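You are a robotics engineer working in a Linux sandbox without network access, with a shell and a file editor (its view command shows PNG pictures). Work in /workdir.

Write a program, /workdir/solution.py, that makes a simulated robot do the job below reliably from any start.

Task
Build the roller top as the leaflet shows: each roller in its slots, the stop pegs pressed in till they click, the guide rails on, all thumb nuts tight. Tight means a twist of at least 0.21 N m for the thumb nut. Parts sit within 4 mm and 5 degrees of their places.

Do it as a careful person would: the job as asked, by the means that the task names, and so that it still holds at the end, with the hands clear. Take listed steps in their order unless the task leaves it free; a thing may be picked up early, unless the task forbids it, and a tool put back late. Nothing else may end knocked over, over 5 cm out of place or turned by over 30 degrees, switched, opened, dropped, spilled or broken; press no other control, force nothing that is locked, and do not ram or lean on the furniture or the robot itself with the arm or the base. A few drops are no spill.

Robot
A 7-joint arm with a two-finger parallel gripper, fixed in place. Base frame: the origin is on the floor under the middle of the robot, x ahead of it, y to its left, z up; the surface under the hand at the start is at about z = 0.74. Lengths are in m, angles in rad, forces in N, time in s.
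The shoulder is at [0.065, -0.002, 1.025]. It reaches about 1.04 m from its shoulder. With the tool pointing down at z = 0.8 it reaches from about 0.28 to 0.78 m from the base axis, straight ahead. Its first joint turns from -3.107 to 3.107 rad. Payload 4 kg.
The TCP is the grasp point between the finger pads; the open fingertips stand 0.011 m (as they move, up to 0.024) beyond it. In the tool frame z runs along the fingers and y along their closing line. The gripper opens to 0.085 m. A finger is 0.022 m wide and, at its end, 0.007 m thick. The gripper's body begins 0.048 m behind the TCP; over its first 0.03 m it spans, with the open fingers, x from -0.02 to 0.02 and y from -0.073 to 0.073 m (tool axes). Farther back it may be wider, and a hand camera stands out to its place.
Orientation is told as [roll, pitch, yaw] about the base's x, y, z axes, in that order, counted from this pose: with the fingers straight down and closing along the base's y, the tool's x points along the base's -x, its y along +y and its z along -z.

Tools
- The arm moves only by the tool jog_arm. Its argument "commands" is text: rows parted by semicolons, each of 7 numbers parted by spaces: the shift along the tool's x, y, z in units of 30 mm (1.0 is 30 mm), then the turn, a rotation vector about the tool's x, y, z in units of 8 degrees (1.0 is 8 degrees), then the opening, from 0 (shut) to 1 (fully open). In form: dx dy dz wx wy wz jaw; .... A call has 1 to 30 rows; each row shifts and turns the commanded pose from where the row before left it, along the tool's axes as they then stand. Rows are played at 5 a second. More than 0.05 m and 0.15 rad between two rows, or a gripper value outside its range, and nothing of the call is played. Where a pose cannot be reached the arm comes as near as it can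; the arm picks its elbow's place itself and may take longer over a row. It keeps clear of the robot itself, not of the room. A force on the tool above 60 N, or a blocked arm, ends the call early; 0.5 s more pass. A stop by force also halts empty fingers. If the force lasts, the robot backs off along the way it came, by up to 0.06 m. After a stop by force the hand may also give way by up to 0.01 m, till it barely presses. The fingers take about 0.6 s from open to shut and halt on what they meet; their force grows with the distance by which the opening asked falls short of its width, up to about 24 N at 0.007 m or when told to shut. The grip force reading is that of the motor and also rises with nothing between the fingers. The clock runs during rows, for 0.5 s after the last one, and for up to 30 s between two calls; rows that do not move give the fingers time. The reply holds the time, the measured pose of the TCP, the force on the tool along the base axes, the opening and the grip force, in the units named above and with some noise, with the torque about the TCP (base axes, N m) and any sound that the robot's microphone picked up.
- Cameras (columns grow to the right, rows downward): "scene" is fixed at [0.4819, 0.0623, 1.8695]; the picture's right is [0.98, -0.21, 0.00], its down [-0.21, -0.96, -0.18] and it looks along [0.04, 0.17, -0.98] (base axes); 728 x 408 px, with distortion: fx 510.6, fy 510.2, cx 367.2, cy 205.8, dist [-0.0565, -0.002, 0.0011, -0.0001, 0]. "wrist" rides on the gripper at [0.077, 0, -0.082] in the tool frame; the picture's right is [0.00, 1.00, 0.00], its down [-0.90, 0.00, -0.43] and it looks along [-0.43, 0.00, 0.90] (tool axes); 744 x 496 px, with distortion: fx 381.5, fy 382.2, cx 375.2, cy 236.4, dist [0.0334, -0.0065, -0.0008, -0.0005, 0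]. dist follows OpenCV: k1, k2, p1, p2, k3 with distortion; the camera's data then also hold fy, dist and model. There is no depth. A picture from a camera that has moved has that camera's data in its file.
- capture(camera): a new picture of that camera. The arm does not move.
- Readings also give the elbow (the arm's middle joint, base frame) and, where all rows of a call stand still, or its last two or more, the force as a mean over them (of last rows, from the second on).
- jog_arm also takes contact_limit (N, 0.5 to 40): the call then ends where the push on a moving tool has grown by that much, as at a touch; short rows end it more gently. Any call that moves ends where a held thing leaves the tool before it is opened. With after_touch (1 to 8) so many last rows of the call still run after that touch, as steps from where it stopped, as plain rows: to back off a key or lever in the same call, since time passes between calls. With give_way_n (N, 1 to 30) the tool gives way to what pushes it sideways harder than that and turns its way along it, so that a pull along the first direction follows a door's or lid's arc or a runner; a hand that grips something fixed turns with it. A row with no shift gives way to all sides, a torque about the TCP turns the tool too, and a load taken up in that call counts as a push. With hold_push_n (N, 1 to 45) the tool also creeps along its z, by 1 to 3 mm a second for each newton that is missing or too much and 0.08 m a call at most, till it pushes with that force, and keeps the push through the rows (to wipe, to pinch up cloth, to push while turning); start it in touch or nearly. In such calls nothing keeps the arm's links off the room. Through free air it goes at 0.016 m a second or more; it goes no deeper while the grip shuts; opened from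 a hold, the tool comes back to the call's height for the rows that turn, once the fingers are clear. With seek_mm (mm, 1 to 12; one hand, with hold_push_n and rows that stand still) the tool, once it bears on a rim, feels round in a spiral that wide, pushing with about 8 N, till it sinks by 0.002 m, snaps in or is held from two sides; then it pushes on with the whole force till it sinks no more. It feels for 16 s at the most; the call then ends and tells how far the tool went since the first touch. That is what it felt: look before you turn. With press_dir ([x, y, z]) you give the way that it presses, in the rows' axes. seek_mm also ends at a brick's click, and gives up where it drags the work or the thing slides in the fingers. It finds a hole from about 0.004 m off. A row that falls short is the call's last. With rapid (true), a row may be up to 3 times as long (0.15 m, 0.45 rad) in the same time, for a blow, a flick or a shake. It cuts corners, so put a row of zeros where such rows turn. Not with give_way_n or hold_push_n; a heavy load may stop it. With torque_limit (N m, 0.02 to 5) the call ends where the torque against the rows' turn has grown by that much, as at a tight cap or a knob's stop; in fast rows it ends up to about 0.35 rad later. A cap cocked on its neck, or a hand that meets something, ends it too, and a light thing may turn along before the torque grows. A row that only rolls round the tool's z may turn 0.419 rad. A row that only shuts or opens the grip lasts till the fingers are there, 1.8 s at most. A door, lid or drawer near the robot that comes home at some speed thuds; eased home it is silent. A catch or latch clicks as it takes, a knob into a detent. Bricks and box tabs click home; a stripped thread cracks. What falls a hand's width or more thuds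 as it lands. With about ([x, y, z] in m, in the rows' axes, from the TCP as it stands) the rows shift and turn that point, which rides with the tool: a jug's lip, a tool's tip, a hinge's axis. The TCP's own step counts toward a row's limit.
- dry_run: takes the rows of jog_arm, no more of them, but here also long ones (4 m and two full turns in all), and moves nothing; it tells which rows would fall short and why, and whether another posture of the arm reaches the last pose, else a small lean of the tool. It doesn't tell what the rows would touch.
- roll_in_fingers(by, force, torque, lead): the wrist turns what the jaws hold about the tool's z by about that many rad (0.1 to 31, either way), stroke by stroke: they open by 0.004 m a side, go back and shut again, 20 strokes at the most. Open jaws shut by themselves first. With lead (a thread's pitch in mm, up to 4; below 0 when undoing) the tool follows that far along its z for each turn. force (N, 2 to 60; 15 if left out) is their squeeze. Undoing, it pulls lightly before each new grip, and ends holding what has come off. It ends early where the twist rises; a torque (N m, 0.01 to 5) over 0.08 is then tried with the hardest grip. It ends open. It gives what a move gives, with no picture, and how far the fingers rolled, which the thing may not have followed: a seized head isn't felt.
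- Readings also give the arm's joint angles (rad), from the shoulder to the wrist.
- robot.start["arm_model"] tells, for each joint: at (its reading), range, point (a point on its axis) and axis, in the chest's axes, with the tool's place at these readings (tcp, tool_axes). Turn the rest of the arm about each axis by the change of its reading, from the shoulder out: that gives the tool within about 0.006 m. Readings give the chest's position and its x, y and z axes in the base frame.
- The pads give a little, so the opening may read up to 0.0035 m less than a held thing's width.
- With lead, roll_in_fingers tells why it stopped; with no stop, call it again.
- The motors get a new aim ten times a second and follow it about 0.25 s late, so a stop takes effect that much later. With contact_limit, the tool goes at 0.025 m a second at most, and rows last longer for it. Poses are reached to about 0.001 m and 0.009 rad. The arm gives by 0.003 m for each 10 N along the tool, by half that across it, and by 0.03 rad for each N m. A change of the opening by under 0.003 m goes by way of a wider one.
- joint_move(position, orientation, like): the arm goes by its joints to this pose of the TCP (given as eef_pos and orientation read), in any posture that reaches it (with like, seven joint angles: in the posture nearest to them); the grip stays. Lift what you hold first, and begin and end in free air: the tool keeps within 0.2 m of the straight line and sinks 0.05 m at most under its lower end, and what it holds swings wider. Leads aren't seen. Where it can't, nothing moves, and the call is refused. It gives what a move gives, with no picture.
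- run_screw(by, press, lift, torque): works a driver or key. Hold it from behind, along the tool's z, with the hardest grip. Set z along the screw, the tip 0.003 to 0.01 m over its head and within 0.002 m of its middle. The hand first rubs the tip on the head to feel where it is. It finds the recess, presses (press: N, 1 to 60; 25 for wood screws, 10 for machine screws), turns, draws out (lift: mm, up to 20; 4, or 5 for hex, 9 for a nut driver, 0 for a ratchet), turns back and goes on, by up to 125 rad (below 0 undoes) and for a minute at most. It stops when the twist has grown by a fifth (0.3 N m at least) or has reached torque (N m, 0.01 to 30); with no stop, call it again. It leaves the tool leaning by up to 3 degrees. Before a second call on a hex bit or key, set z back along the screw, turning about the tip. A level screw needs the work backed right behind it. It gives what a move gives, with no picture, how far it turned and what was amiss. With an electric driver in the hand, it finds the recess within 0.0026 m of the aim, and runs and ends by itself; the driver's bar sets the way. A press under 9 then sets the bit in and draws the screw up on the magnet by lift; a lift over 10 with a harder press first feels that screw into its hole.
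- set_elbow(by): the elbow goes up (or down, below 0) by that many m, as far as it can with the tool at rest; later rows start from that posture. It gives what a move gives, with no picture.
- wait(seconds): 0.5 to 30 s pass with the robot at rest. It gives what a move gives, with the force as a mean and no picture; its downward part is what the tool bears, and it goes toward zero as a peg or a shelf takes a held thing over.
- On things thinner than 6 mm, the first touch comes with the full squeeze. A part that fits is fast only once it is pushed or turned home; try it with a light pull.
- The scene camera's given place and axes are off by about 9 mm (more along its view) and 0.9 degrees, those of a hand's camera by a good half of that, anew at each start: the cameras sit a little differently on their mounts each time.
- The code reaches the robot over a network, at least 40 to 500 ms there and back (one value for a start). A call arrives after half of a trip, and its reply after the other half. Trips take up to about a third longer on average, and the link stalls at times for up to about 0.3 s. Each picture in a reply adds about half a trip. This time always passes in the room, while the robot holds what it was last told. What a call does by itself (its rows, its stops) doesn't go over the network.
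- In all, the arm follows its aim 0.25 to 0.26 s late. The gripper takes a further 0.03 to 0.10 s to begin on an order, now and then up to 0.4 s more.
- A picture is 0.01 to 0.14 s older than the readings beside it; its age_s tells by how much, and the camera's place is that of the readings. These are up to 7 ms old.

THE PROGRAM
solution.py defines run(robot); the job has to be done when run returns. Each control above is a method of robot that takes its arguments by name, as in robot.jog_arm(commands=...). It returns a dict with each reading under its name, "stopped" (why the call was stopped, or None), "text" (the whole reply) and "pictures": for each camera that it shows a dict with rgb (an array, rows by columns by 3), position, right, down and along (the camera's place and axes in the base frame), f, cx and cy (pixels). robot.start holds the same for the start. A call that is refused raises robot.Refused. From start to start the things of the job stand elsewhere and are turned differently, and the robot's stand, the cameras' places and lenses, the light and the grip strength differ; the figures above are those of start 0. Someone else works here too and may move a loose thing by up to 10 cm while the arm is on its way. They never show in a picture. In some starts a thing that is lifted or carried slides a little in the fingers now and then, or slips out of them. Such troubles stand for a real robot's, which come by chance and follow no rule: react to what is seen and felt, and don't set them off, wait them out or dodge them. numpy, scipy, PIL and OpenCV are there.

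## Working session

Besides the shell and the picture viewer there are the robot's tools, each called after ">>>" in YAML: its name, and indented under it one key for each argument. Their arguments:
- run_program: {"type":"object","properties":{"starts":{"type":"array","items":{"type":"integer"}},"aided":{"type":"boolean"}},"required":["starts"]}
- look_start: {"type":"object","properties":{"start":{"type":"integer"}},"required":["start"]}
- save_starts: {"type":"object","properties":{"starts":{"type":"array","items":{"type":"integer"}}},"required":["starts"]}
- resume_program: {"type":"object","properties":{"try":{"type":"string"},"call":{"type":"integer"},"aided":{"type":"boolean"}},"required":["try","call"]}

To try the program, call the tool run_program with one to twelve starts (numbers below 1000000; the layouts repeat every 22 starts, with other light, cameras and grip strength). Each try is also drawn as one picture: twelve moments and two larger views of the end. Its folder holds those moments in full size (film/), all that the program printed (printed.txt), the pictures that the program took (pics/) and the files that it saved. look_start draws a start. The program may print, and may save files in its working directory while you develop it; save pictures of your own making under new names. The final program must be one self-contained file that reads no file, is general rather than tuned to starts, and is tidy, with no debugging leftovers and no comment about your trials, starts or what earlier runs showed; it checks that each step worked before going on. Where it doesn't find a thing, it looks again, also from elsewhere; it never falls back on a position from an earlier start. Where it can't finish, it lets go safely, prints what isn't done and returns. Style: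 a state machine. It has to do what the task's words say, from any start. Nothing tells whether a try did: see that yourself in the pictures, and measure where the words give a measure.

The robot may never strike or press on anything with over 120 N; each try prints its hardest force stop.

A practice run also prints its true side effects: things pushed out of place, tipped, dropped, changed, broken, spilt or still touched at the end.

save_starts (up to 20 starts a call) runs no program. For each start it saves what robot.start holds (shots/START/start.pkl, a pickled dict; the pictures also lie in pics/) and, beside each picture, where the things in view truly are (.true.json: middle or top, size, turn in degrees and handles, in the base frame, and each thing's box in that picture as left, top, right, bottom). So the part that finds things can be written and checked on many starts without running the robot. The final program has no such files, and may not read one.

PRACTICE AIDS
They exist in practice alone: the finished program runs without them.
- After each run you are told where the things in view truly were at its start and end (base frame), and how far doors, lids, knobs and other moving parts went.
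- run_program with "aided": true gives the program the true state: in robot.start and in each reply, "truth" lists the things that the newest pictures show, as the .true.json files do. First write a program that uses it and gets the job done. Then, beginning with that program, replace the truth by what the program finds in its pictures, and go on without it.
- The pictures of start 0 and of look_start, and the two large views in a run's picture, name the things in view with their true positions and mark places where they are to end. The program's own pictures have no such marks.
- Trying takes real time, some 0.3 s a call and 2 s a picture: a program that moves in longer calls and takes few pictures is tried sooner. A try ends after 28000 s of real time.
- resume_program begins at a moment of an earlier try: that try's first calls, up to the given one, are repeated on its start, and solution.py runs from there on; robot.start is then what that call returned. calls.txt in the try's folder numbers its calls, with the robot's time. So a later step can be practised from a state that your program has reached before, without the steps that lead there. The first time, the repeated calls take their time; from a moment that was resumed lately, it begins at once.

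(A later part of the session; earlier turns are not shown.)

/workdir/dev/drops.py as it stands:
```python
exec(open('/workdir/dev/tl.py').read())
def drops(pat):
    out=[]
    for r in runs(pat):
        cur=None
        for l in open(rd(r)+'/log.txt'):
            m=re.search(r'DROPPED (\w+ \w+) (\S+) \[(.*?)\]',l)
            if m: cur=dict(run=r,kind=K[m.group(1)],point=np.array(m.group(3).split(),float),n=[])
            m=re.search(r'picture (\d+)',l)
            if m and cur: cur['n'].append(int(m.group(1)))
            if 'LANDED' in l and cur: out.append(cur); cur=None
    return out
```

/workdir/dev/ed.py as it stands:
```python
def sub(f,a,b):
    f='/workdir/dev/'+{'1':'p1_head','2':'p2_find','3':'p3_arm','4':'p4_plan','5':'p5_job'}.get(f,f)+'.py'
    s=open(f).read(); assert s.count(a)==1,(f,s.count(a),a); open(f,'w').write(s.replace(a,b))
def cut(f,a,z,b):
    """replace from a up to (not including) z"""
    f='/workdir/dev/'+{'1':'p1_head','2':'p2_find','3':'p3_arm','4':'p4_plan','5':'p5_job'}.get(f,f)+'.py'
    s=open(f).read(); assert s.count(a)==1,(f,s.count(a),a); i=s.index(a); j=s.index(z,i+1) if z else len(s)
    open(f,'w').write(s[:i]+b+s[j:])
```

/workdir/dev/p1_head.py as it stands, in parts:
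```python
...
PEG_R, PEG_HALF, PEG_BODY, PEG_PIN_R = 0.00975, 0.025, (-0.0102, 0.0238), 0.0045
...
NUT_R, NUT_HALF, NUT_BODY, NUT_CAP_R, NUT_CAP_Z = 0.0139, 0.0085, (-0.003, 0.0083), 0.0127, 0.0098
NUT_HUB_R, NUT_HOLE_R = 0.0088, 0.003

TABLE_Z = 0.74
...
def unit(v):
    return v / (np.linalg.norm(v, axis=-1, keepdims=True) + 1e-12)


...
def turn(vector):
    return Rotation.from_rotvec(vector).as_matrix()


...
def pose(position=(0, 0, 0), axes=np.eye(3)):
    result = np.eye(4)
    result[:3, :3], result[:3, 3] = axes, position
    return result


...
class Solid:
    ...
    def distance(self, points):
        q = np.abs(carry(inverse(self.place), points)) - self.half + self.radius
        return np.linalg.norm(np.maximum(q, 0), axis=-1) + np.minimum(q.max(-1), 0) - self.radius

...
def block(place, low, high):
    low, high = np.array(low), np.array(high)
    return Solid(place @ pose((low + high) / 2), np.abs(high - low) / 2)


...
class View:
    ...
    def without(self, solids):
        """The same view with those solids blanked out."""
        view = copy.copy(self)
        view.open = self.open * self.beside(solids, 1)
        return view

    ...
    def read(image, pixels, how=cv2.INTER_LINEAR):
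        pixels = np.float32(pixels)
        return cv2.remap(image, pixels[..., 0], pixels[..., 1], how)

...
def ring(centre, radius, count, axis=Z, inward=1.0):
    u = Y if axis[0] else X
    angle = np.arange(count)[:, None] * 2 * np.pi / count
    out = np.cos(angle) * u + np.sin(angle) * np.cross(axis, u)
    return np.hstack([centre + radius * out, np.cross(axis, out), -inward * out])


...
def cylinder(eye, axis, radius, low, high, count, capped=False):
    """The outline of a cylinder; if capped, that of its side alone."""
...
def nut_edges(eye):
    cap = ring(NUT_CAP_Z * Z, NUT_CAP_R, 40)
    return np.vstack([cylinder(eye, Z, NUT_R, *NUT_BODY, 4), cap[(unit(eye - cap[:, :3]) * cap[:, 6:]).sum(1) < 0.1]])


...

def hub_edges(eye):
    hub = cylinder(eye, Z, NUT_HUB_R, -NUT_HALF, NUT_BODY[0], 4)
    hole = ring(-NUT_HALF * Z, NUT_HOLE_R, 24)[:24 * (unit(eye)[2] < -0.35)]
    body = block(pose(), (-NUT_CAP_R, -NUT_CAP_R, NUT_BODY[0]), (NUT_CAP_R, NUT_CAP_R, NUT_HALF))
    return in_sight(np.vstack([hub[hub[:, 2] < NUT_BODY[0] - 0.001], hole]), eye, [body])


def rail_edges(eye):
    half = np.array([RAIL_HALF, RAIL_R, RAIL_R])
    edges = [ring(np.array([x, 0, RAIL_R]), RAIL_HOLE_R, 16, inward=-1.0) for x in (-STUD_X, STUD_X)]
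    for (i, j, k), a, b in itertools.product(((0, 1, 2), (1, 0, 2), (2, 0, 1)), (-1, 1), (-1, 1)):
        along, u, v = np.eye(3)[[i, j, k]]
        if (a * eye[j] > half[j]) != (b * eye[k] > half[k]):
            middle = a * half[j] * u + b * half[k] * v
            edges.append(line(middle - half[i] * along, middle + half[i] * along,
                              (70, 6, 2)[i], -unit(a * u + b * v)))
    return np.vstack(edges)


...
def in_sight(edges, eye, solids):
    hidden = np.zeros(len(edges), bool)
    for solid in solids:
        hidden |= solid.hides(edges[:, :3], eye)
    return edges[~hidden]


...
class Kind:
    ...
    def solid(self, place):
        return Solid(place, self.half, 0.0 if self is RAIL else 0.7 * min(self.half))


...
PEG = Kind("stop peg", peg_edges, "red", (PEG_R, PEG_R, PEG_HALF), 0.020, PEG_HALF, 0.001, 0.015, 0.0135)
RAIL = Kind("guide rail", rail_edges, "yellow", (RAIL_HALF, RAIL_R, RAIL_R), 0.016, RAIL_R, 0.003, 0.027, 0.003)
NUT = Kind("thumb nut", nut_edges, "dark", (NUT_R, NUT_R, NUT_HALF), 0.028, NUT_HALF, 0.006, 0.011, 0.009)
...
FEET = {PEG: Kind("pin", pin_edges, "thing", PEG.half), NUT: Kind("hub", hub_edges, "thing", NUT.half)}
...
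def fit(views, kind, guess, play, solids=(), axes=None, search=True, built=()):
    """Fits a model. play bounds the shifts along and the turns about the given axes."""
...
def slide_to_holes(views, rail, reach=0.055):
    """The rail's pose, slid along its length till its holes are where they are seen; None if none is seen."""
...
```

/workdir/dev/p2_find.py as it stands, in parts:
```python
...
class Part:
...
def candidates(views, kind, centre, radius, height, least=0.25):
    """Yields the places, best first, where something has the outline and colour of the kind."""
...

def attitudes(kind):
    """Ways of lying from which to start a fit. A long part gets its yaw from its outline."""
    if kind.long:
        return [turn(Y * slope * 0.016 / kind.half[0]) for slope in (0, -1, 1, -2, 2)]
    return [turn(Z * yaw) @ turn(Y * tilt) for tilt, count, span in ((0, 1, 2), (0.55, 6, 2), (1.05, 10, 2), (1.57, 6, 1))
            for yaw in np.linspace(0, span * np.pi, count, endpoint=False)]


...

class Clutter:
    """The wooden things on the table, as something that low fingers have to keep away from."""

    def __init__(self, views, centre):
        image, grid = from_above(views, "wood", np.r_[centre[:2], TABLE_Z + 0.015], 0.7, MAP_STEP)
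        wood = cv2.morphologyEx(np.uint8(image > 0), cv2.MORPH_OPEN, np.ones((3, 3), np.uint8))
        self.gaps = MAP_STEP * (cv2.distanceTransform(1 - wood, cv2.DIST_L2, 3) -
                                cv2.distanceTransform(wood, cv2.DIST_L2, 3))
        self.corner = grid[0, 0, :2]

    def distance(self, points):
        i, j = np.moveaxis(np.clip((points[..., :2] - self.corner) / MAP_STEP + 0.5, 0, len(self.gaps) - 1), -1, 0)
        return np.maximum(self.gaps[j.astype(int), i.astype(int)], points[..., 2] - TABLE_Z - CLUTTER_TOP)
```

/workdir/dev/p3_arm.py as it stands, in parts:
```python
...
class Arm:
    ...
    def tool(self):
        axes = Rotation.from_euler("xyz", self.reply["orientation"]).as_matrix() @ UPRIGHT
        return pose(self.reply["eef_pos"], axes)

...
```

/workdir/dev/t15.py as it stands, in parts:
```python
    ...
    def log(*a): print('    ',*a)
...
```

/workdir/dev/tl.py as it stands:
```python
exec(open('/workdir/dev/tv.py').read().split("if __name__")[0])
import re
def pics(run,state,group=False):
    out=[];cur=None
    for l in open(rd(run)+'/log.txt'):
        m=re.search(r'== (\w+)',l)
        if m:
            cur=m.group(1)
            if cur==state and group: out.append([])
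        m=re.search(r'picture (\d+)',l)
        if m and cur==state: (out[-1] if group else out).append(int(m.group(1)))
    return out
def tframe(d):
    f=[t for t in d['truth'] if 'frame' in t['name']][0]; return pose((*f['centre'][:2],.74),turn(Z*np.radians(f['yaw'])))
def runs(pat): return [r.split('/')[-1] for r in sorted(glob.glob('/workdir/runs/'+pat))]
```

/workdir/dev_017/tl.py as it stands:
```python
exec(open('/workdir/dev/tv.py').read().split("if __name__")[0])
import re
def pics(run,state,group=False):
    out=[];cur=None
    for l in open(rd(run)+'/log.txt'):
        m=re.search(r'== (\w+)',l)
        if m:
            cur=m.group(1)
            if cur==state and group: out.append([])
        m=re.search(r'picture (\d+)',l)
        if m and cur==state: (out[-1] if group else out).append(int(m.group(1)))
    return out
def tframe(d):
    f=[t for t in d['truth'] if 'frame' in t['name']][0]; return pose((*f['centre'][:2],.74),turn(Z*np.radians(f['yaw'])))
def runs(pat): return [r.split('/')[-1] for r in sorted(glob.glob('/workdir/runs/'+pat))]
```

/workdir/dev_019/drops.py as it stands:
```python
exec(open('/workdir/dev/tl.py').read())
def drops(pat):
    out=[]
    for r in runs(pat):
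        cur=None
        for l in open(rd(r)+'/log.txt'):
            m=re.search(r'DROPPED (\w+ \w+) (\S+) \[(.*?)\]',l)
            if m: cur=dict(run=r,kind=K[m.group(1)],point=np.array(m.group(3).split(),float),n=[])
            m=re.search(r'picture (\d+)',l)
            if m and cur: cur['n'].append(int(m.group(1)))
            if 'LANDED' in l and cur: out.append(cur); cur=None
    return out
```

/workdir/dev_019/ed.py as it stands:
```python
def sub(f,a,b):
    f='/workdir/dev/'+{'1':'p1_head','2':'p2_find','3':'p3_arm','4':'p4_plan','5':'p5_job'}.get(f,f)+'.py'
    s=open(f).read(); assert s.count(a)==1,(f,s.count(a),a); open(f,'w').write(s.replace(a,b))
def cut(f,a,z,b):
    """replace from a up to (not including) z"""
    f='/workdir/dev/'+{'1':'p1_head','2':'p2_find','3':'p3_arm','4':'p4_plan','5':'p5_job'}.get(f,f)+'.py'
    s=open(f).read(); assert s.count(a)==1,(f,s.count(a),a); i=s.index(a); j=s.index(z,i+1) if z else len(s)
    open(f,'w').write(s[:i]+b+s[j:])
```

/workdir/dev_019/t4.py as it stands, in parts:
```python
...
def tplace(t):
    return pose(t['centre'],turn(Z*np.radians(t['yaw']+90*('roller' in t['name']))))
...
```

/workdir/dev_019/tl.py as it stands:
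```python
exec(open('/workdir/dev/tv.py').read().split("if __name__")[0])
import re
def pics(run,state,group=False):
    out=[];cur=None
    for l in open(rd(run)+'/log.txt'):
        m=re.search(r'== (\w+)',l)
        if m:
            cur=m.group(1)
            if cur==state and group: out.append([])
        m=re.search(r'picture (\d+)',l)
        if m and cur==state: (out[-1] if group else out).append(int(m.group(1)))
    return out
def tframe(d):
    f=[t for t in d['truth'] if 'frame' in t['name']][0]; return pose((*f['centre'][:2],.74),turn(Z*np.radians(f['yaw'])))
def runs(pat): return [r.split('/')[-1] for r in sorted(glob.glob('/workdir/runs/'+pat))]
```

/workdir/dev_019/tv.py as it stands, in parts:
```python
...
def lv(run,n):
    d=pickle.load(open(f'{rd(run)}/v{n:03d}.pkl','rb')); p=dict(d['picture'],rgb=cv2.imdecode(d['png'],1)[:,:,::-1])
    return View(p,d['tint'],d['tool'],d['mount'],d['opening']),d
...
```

View /workdir/dev/v/a.png

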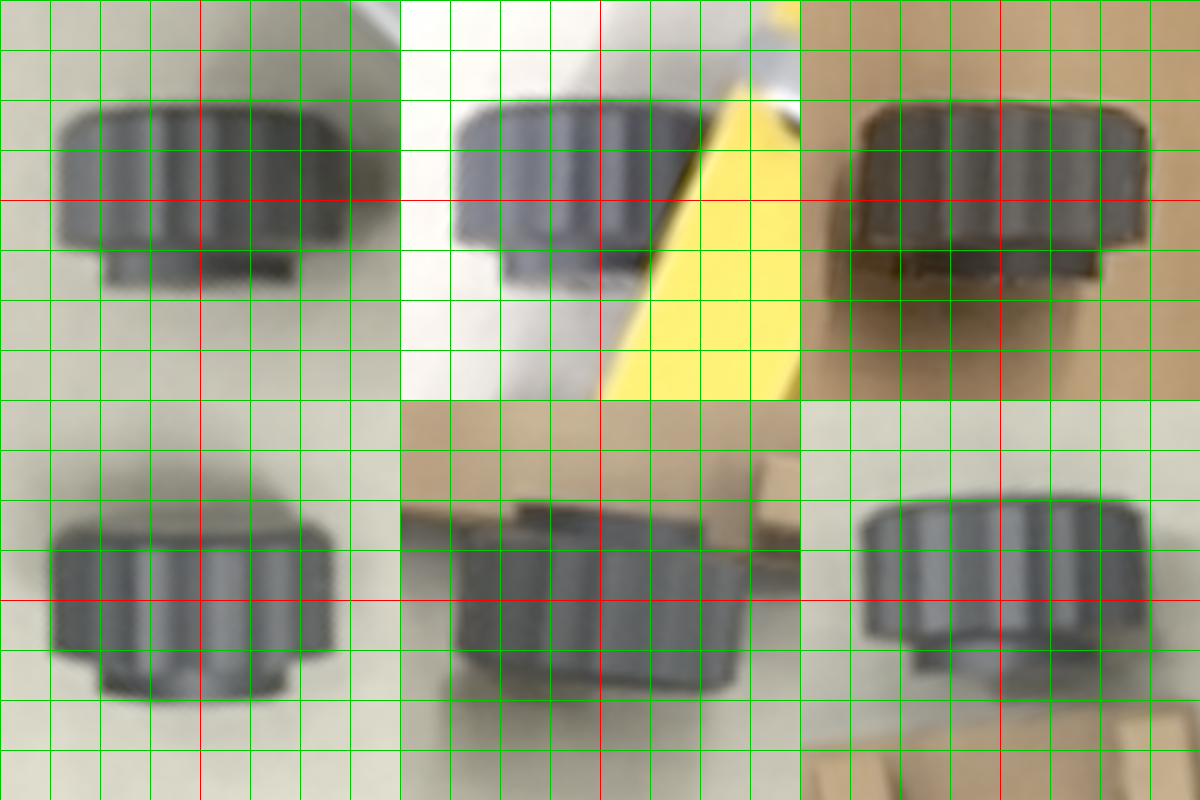

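```bash
cd /workdir; cat > /tmp/e3.py <<'E'
exec(open('/workdir/dev/ed.py').read())
sub('1',"NUT_HUB_R, NUT_HOLE_R = 0.0088, 0.003","NUT_HUB_R, NUT_HUB_Z, NUT_HOLE_R = 0.0095, -0.0073, 0.003")
sub('1','''    return np.vstack([cylinder(eye, Z, NUT_R, *NUT_BODY, 4), cap[(unit(eye - cap[:, :3]) * cap[:, 6:]).sum(1) < 0.1]])
''','''    near = ((unit(eye - cap[:, :3]) * cap[:, 6:]).sum(1) < 0.1) & (unit(eye)[2] > 0.3)
    return np.vstack([cylinder(eye, Z, NUT_R, *NUT_BODY, 4), cap[near]])
''')
cut('1','def hub_edges(eye):','def rail_edges(','''def hub_edges(eye):
    if unit(eye)[2] < -0.5:
        return ring(NUT_HUB_Z * Z, NUT_HOLE_R, 24)
    hub = cylinder(eye, Z, NUT_HUB_R, NUT_HUB_Z, NUT_BODY[0], 4)
    body = block(pose(), (-NUT_CAP_R, -NUT_CAP_R, NUT_BODY[0]), (NUT_CAP_R, NUT_CAP_R, NUT_HALF))
    return in_sight(hub[hub[:, 2] < NUT_BODY[0] - 0.0005], eye, [body])


''')
cut('2','def attitudes(','class Clutter:','''def fit_long(views, kind, lead, solids):
    """A roller or rail near the lead, at whatever slope: (evidence, part). A rail on its side shows no holes."""
    slope = 0.016 / kind.half[0]
    play = np.array((0.015, 0.008, 0.010, 0, 0.6 * slope, 0.07))
    fits = [fit(views, kind, lead @ pose(axes=turn(Y * k * slope)), play, solids) for k in range(-2, 3)]
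    best = fit(views, kind, max(fits, key=lambda f: f.evidence).place, play / 2, solids)
    holed = slide_to_holes(views, best.place, 0.02) if kind is RAIL else best.place
    return best.evidence, Part(kind, best.place if holed is None else holed, quarters=int(holed is None), stray=True)


def fit_short(views, kind, lead, solids):
    """A peg or nut near the lead: (evidence, part). It stands, lies or stands on its head, or else leans."""
    def judged(guess, play):
        result = fit(views, kind, guess, play, solids, np.eye(3))
        foot = fit(views, FEET[kind], result.place, (0.002, 0.002, 0.002, 0, 0, 0), solids)
        return result.evidence + foot.evidence, result

    def lying(yaw, tilt):
        return turn(Z * yaw) @ turn(Y * -tilt)

    body = np.mean(PEG_BODY if kind is PEG else NUT_BODY)
    ways = [(0, 0), (0, np.pi)] + [(yaw, np.pi / 2) for yaw in np.arange(12) * np.pi / 6]
    ranked = sorted((judged(lead @ pose(axes=lying(yaw, tilt)) @ pose(-body * Z),
                            (0.008, 0.008, 0.008, 0, 0, 0.3 * np.sin(tilt))) for yaw, tilt in ways), key=lambda j: -j[0])
    score, best = ranked[0]
    log('ranked', [(s, f.support, f.place[2, 2]) for s, f in ranked[:4]])  #D
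    for _, start in ranked[:3] if best.support < 0.8 else ():
        for play in (0.45, 0.25):
            more, start = judged(start.place, (0.004, 0.004, 0.004, play, play, play))
        log('leaning', more, start.support, start.place[2, 2])  #D
        if more > max(score, ranked[0][0] + 20):
            score, best = more, start
    axis = best.place[:3, 2]
    tilt = np.arctan2(np.hypot(*axis[:2]), axis[2])
    place = pose(best.place[:3, 3], lying(np.arctan2(-axis[1], -axis[0]), tilt))
    return best.evidence, Part(kind, place, quarters=round(tilt / (np.pi / 2)), stray=True)


def find_stray(views, kind, centre, radius, solids, known):
    """The likeliest part of a kind near centre, however and on whatever it lies, but for the known ones."""
    blanked = [view.without(known) for view in views]
    leads = [lead for height in STRAY_HEIGHTS
             for lead in itertools.islice(candidates(blanked, kind, centre, radius, TABLE_Z + height, 0.12), 3)]
    most, best, tried = 20, None, []
    for score, lead in sorted(leads, key=lambda lead: -lead[0]):
        if len(tried) == 4 or most > 60 or any(np.linalg.norm((lead - other)[:3, 3]) < 0.02 for other in tried):
            continue
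        tried.append(lead)
        evidence, part = (fit_long if kind.long else fit_short)(views, kind, lead, solids)
        middle = part.place[:3, 3]
        log('stray?', kind.name, score, evidence, middle, part.quarters, part.place[2, 2])  #D
        if evidence > most and middle[2] > TABLE_Z + 0.004 and \\
                all(solid.distance(middle) > 0.002 for solid in [*known, *solids]):
            most, best = evidence, part
    return best


''')
E
python3 /tmp/e3.py
export OMP_NUM_THREADS=1 OPENBLAS_NUM_THREADS=1; (timeout 570 python3 dev/t15.py 31,32,41,42,43,44,45,46,47,48,49,50,51,57,58,59,60,65,67,68,81,82,87,88,89,90 v b > /tmp/o1 2>&1 &  timeout 570 python3 dev/t15.py peg v c > /tmp/o2 2>&1; wait); cat /tmp/o1 /tmp/o2 | sed 's/np.float64//g; s/array//g; s/\(\.[0-9][0-9]\)[0-9]*\(e-..\)*/\1/g; s/[()]//g' > /tmp/o3; grep -v '^ ' /tmp/o3 | cut -d' ' -f1,3-
```

```text
31 thumb nut off 170 z 0.01 tilt 85 | err [-3.3  1.1  2.7] tilt 90 q 1 19.8s
32 thumb nut off 108 z 0.00 tilt 180 | err [-0.1  0.2  2.1] tilt 180 q 2 4.0s
41 thumb nut off 36 z 0.01 tilt 85 | err [0.1 1.4 1.5] tilt 90 q 1 14.3s
42 thumb nut off 124 z 0.01 tilt 94 | err [-0.8  1.3  2.2] tilt 90 q 1 2.6s
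43 thumb nut off 80 z 0.00 tilt 0 | err [0.1 0.7 0.5] tilt 0 q 0 2.5s
44 thumb nut off 63 z 0.00 tilt 180 | err [-0.3  0.6  2.5] tilt 180 q 2 2.5s
45 thumb nut off 78 z 0.00 tilt 0 | err [ 0.2 -0.3 -0.3] tilt 0 q 0 2.6s
46 thumb nut off 63 z 0.03 tilt 135 | err [-2.4  1.1  2. ] tilt 90 q 1 9.7s
47 thumb nut off 77 z 0.00 tilt 0 | err [ 0.2  0.2 -0.9] tilt 0 q 0 2.5s
48 thumb nut off 48 z 0.01 tilt 85 | err [-0.5  1.8  1.8] tilt 90 q 1 9.9s
49 thumb nut off 24 z 0.00 tilt 180 | err [-0.4 -0.   1.3] tilt 180 q 2 2.3s
50 thumb nut off 108 z 0.03 tilt 66 NONE 9.1
51 thumb nut off 88 z 0.00 tilt 0 | err [-0.1  0.2 -1.5] tilt 0 q 0 2.4s
57 thumb nut off 67 z 0.01 tilt 85 | err [-3.2  2.9  3. ] tilt 96 q 1 8.7s
58 thumb nut off 67 z 0.01 tilt 180 | err [-0.5 -0.1  2.9] tilt 180 q 2 7.9s
59 thumb nut off 78 z 0.00 tilt 0 | err [ 0.5 -0.3  0.7] tilt 0 q 0 8.9s
60 thumb nut off 75 z 0.00 tilt 0 | err [ 0.4  0.4 -0.3] tilt 1 q 0 9.1s
65 thumb nut off 37 z 0.03 tilt 127 NONE 8.8
67 thumb nut off 83 z 0.06 tilt 9 | err [-0.8 -0.5 -1.7] tilt 0 q 0 2.1s
68 thumb nut off 14 z 0.00 tilt 0 | err [ 0.1 -0.3 -1.1] tilt 0 q 0 2.1s
81 thumb nut off 19 z 0.01 tilt 87 NONE 7.8
82 thumb nut off 80 z 0.00 tilt 180 | err [0.8 0.3 3.1] tilt 180 q 2 8.2s
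87 thumb nut off 66 z 0.01 tilt 85 | err [-1.5 -0.1  1.3] tilt 79 q 1 3.0s
88 thumb nut off 143 z 0.01 tilt 20 | err [-0.   0.3 -0.2] tilt 16 q 0 3.0s
89 thumb nut off 173 z 0.01 tilt 85 | err [ 5.4 -2.9  6. ] tilt 90 q 1 9.3s
90 thumb nut off 79 z 0.01 tilt 25 | err [ 0.3 -0.2 -1.5] tilt 24 q 0 9.8s
5 stop peg off 43 z 0.01 tilt 90 NONE 22.6
14 stop peg off 71 z 0.01 tilt 90 | err [0.3 1.1 0.1] tilt 90 q 1 16.2s
15 stop peg off 95 z 0.02 tilt 0 | err [ 0.4  0.1 -0.6] tilt 0 q 0 8.9s
23 stop peg off 147 z 0.01 tilt 90 | err [-0.4  0.1  0.4] tilt 90 q 1 2.4s
27 stop peg off 43 z 0.02 tilt 0 | err [-0.2  0.2 -1.4] tilt 0 q 0 2.4s
28 stop peg off 54 z 0.02 tilt 0 | err [-0.   0.  -1.1] tilt 0 q 0 2.5s
53 stop peg off 41 z 0.01 tilt 90 | err [-0.3 -0.4  0.8] tilt 90 q 1 2.4s
54 stop peg off 24 z 0.05 tilt 0 | err [ 0.4  0.4 -0.6] tilt 0 q 0 4.2s
61 stop peg off 63 z 0.02 tilt 18 | err [ 0.   0.2 -1.1] tilt 18 q 0 3.3s
62 stop peg off 32 z 0.02 tilt 0 | err [ 0.3 -0.1 -0.7] tilt 0 q 0 2.4s
69 stop peg off 92 z 0.01 tilt 90 | err [-0.4  0.3  0.6] tilt 82 q 1 7.6s
70 stop peg off 111 z 0.01 tilt 90 | err [1.4 0.2 1.1] tilt 90 q 1 4.5s
76 stop peg off 74 z 0.01 tilt 90 | err [-0.2 -0.1  1.3] tilt 90 q 1 2.5s
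77 stop peg off 86 z 0.01 tilt 90 | err [0.2 0.8 2. ] tilt 90 q 1 2.5s
83 stop peg off 28 z 0.03 tilt 90 | err [-0.1  0.8  1.2] tilt 90 q 1 9.5s
84 stop peg off 53 z 0.01 tilt 66 | err [ 4.9 10.8  4.7] tilt 115 q 1 10.9s
```

```bash
cd /workdir; for k in 57 89 84 5 41 48; do grep -B22 "^$k 01" /tmp/o3 | tac | awk 'NR>1 && /^[0-9]/{exit} {print}' | tac | head -5 | cut -c1-150; echo; done
cat > dev/t17.py <<'E'
exec(open('/workdir/dev/tl.py').read())
S=[]
for r in runs('017*'):
    for st in ('ALIGN','PICK'):
        for n in pics(r,st):
            v,d=lv(r,n)
            if d['kind']==NUT.name and any(t['name']==NUT.name for t in d['truth']): S.append((st,v,d))
for off in (0,-0.001,-0.0015):
    NUT_BODY=(-0.003+off,0.0083+off); NUT_CAP_Z=0.0098+off
    for st in ('ALIGN','PICK'):
        E=[]
        for s,v,d in S:
            if s!=st: continue
            g=v.tool@d['held'] if st=='ALIGN' else d['place']; A=v.tool[:3,:3]
            f=fit([v],NUT,g,(0.003,0.001,0.001,0.01,0.02,0.015),axes=A,search=False) if st=='ALIGN' else fit([v],NUT,g,(0.008,0.008,0.001,0,0,0))
            e=A.T@(f.place-tplace(d,NUT,g))[:3,3]*1e3
            if np.abs(e).max()<4: E.append((*e,f.support))
        E=np.array(E); print(off,st,len(E),E.mean(0),E.std(0))
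E
python3 dev/t17.py
```

```text
     ranked [33.5, 0.65, 6.58, 29.0, 0.67, -1.39, 28.5, 0.63, -3.42, 28.0, 0.66, -7.52]
     leaning 60.5 0.73 -0.10
     leaning 55.0 0.74 0.11
     leaning 59.5 0.73 -0.10
     stray? thumb nut 0.69 39.5 [0.3  0.48 0.76] 1 -0.10

     ranked [8.0, 0.56, -3.96, 4.0, 0.50, 2.35, 2.5, 0.52, -1.55, -3.0, 0.46, -6.96]
     leaning 8.5 0.55 -0.33
     leaning 3.0 0.5 0.03
     leaning -15.5 0.38 0.26
     stray? thumb nut 0.57 7.5 [0.46 0.32 0.77] 1 -3.96

     ranked [83.5, 0.77, -3.47, 82.5, 0.77, -4.67, 28.5, 0.51, -1.60, 28.0, 0.77, 4.84]
     leaning 83.0 0.79 0.03
     leaning 84.0 0.8 0.03
     leaning 81.0 0.8 0.05
     stray? stop peg 0.81 50.0 [0.71 0.16 0.78] 1 -3.47

     ranked [14.5, 0.53, -5.91, 11.5, 0.52, -2.77, -15.0, 0.33, 1.0, -34.0, 0.52, -1.23]
     leaning 13.5 0.52 -0.00
     leaning 13.5 0.52 -0.00
     leaning -18.0 0.3 0.99
     stray? stop peg 0.84 5.5 [0.46 0.45 0.76] 1 -5.91

     ranked [80.0, 0.79, -6.16, 73.0, 0.77, 2.08, 56.0, 0.78, -1.69, 56.0, 0.78, 2.40]
     leaning 90.5 0.86 0.05
     leaning 87.5 0.84 0.04
     leaning 69.0 0.86 -0.04
     stray? thumb nut 0.80 43.0 [0.42 0.53 0.75] 1 -6.16

     ranked [64.5, 0.74, -2.07, 63.5, 0.74, -6.78, 45.5, 0.70, 2.11, 44.5, 0.71, -1.73]
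     leaning 68.5 0.81 -0.06
     leaning 69.5 0.78 0.05
     leaning 56.0 0.79 0.07
     stray? thumb nut 0.78 32.0 [0.37 0.4  0.75] 1 -2.07

0 ALIGN 43 [0.47 0.14 0.58 0.92] [1.   0.31 0.92 0.06]
0 PICK 90 [ 0.48  0.02 -0.13  0.85] [0.7  0.38 1.03 0.06]
-0.001 ALIGN 43 [-0.07  0.14  0.28  0.92] [0.98 0.3  0.9  0.06]
-0.001 PICK 90 [ 0.07  0.02 -0.27  0.84] [0.69 0.38 1.02 0.06]
-0.0015 ALIGN 43 [-0.34  0.15  0.12  0.91] [0.97 0.3  0.9  0.07]
-0.0015 PICK 90 [-0.14  0.02 -0.34  0.84] [0.69 0.39 1.02 0.07]
```

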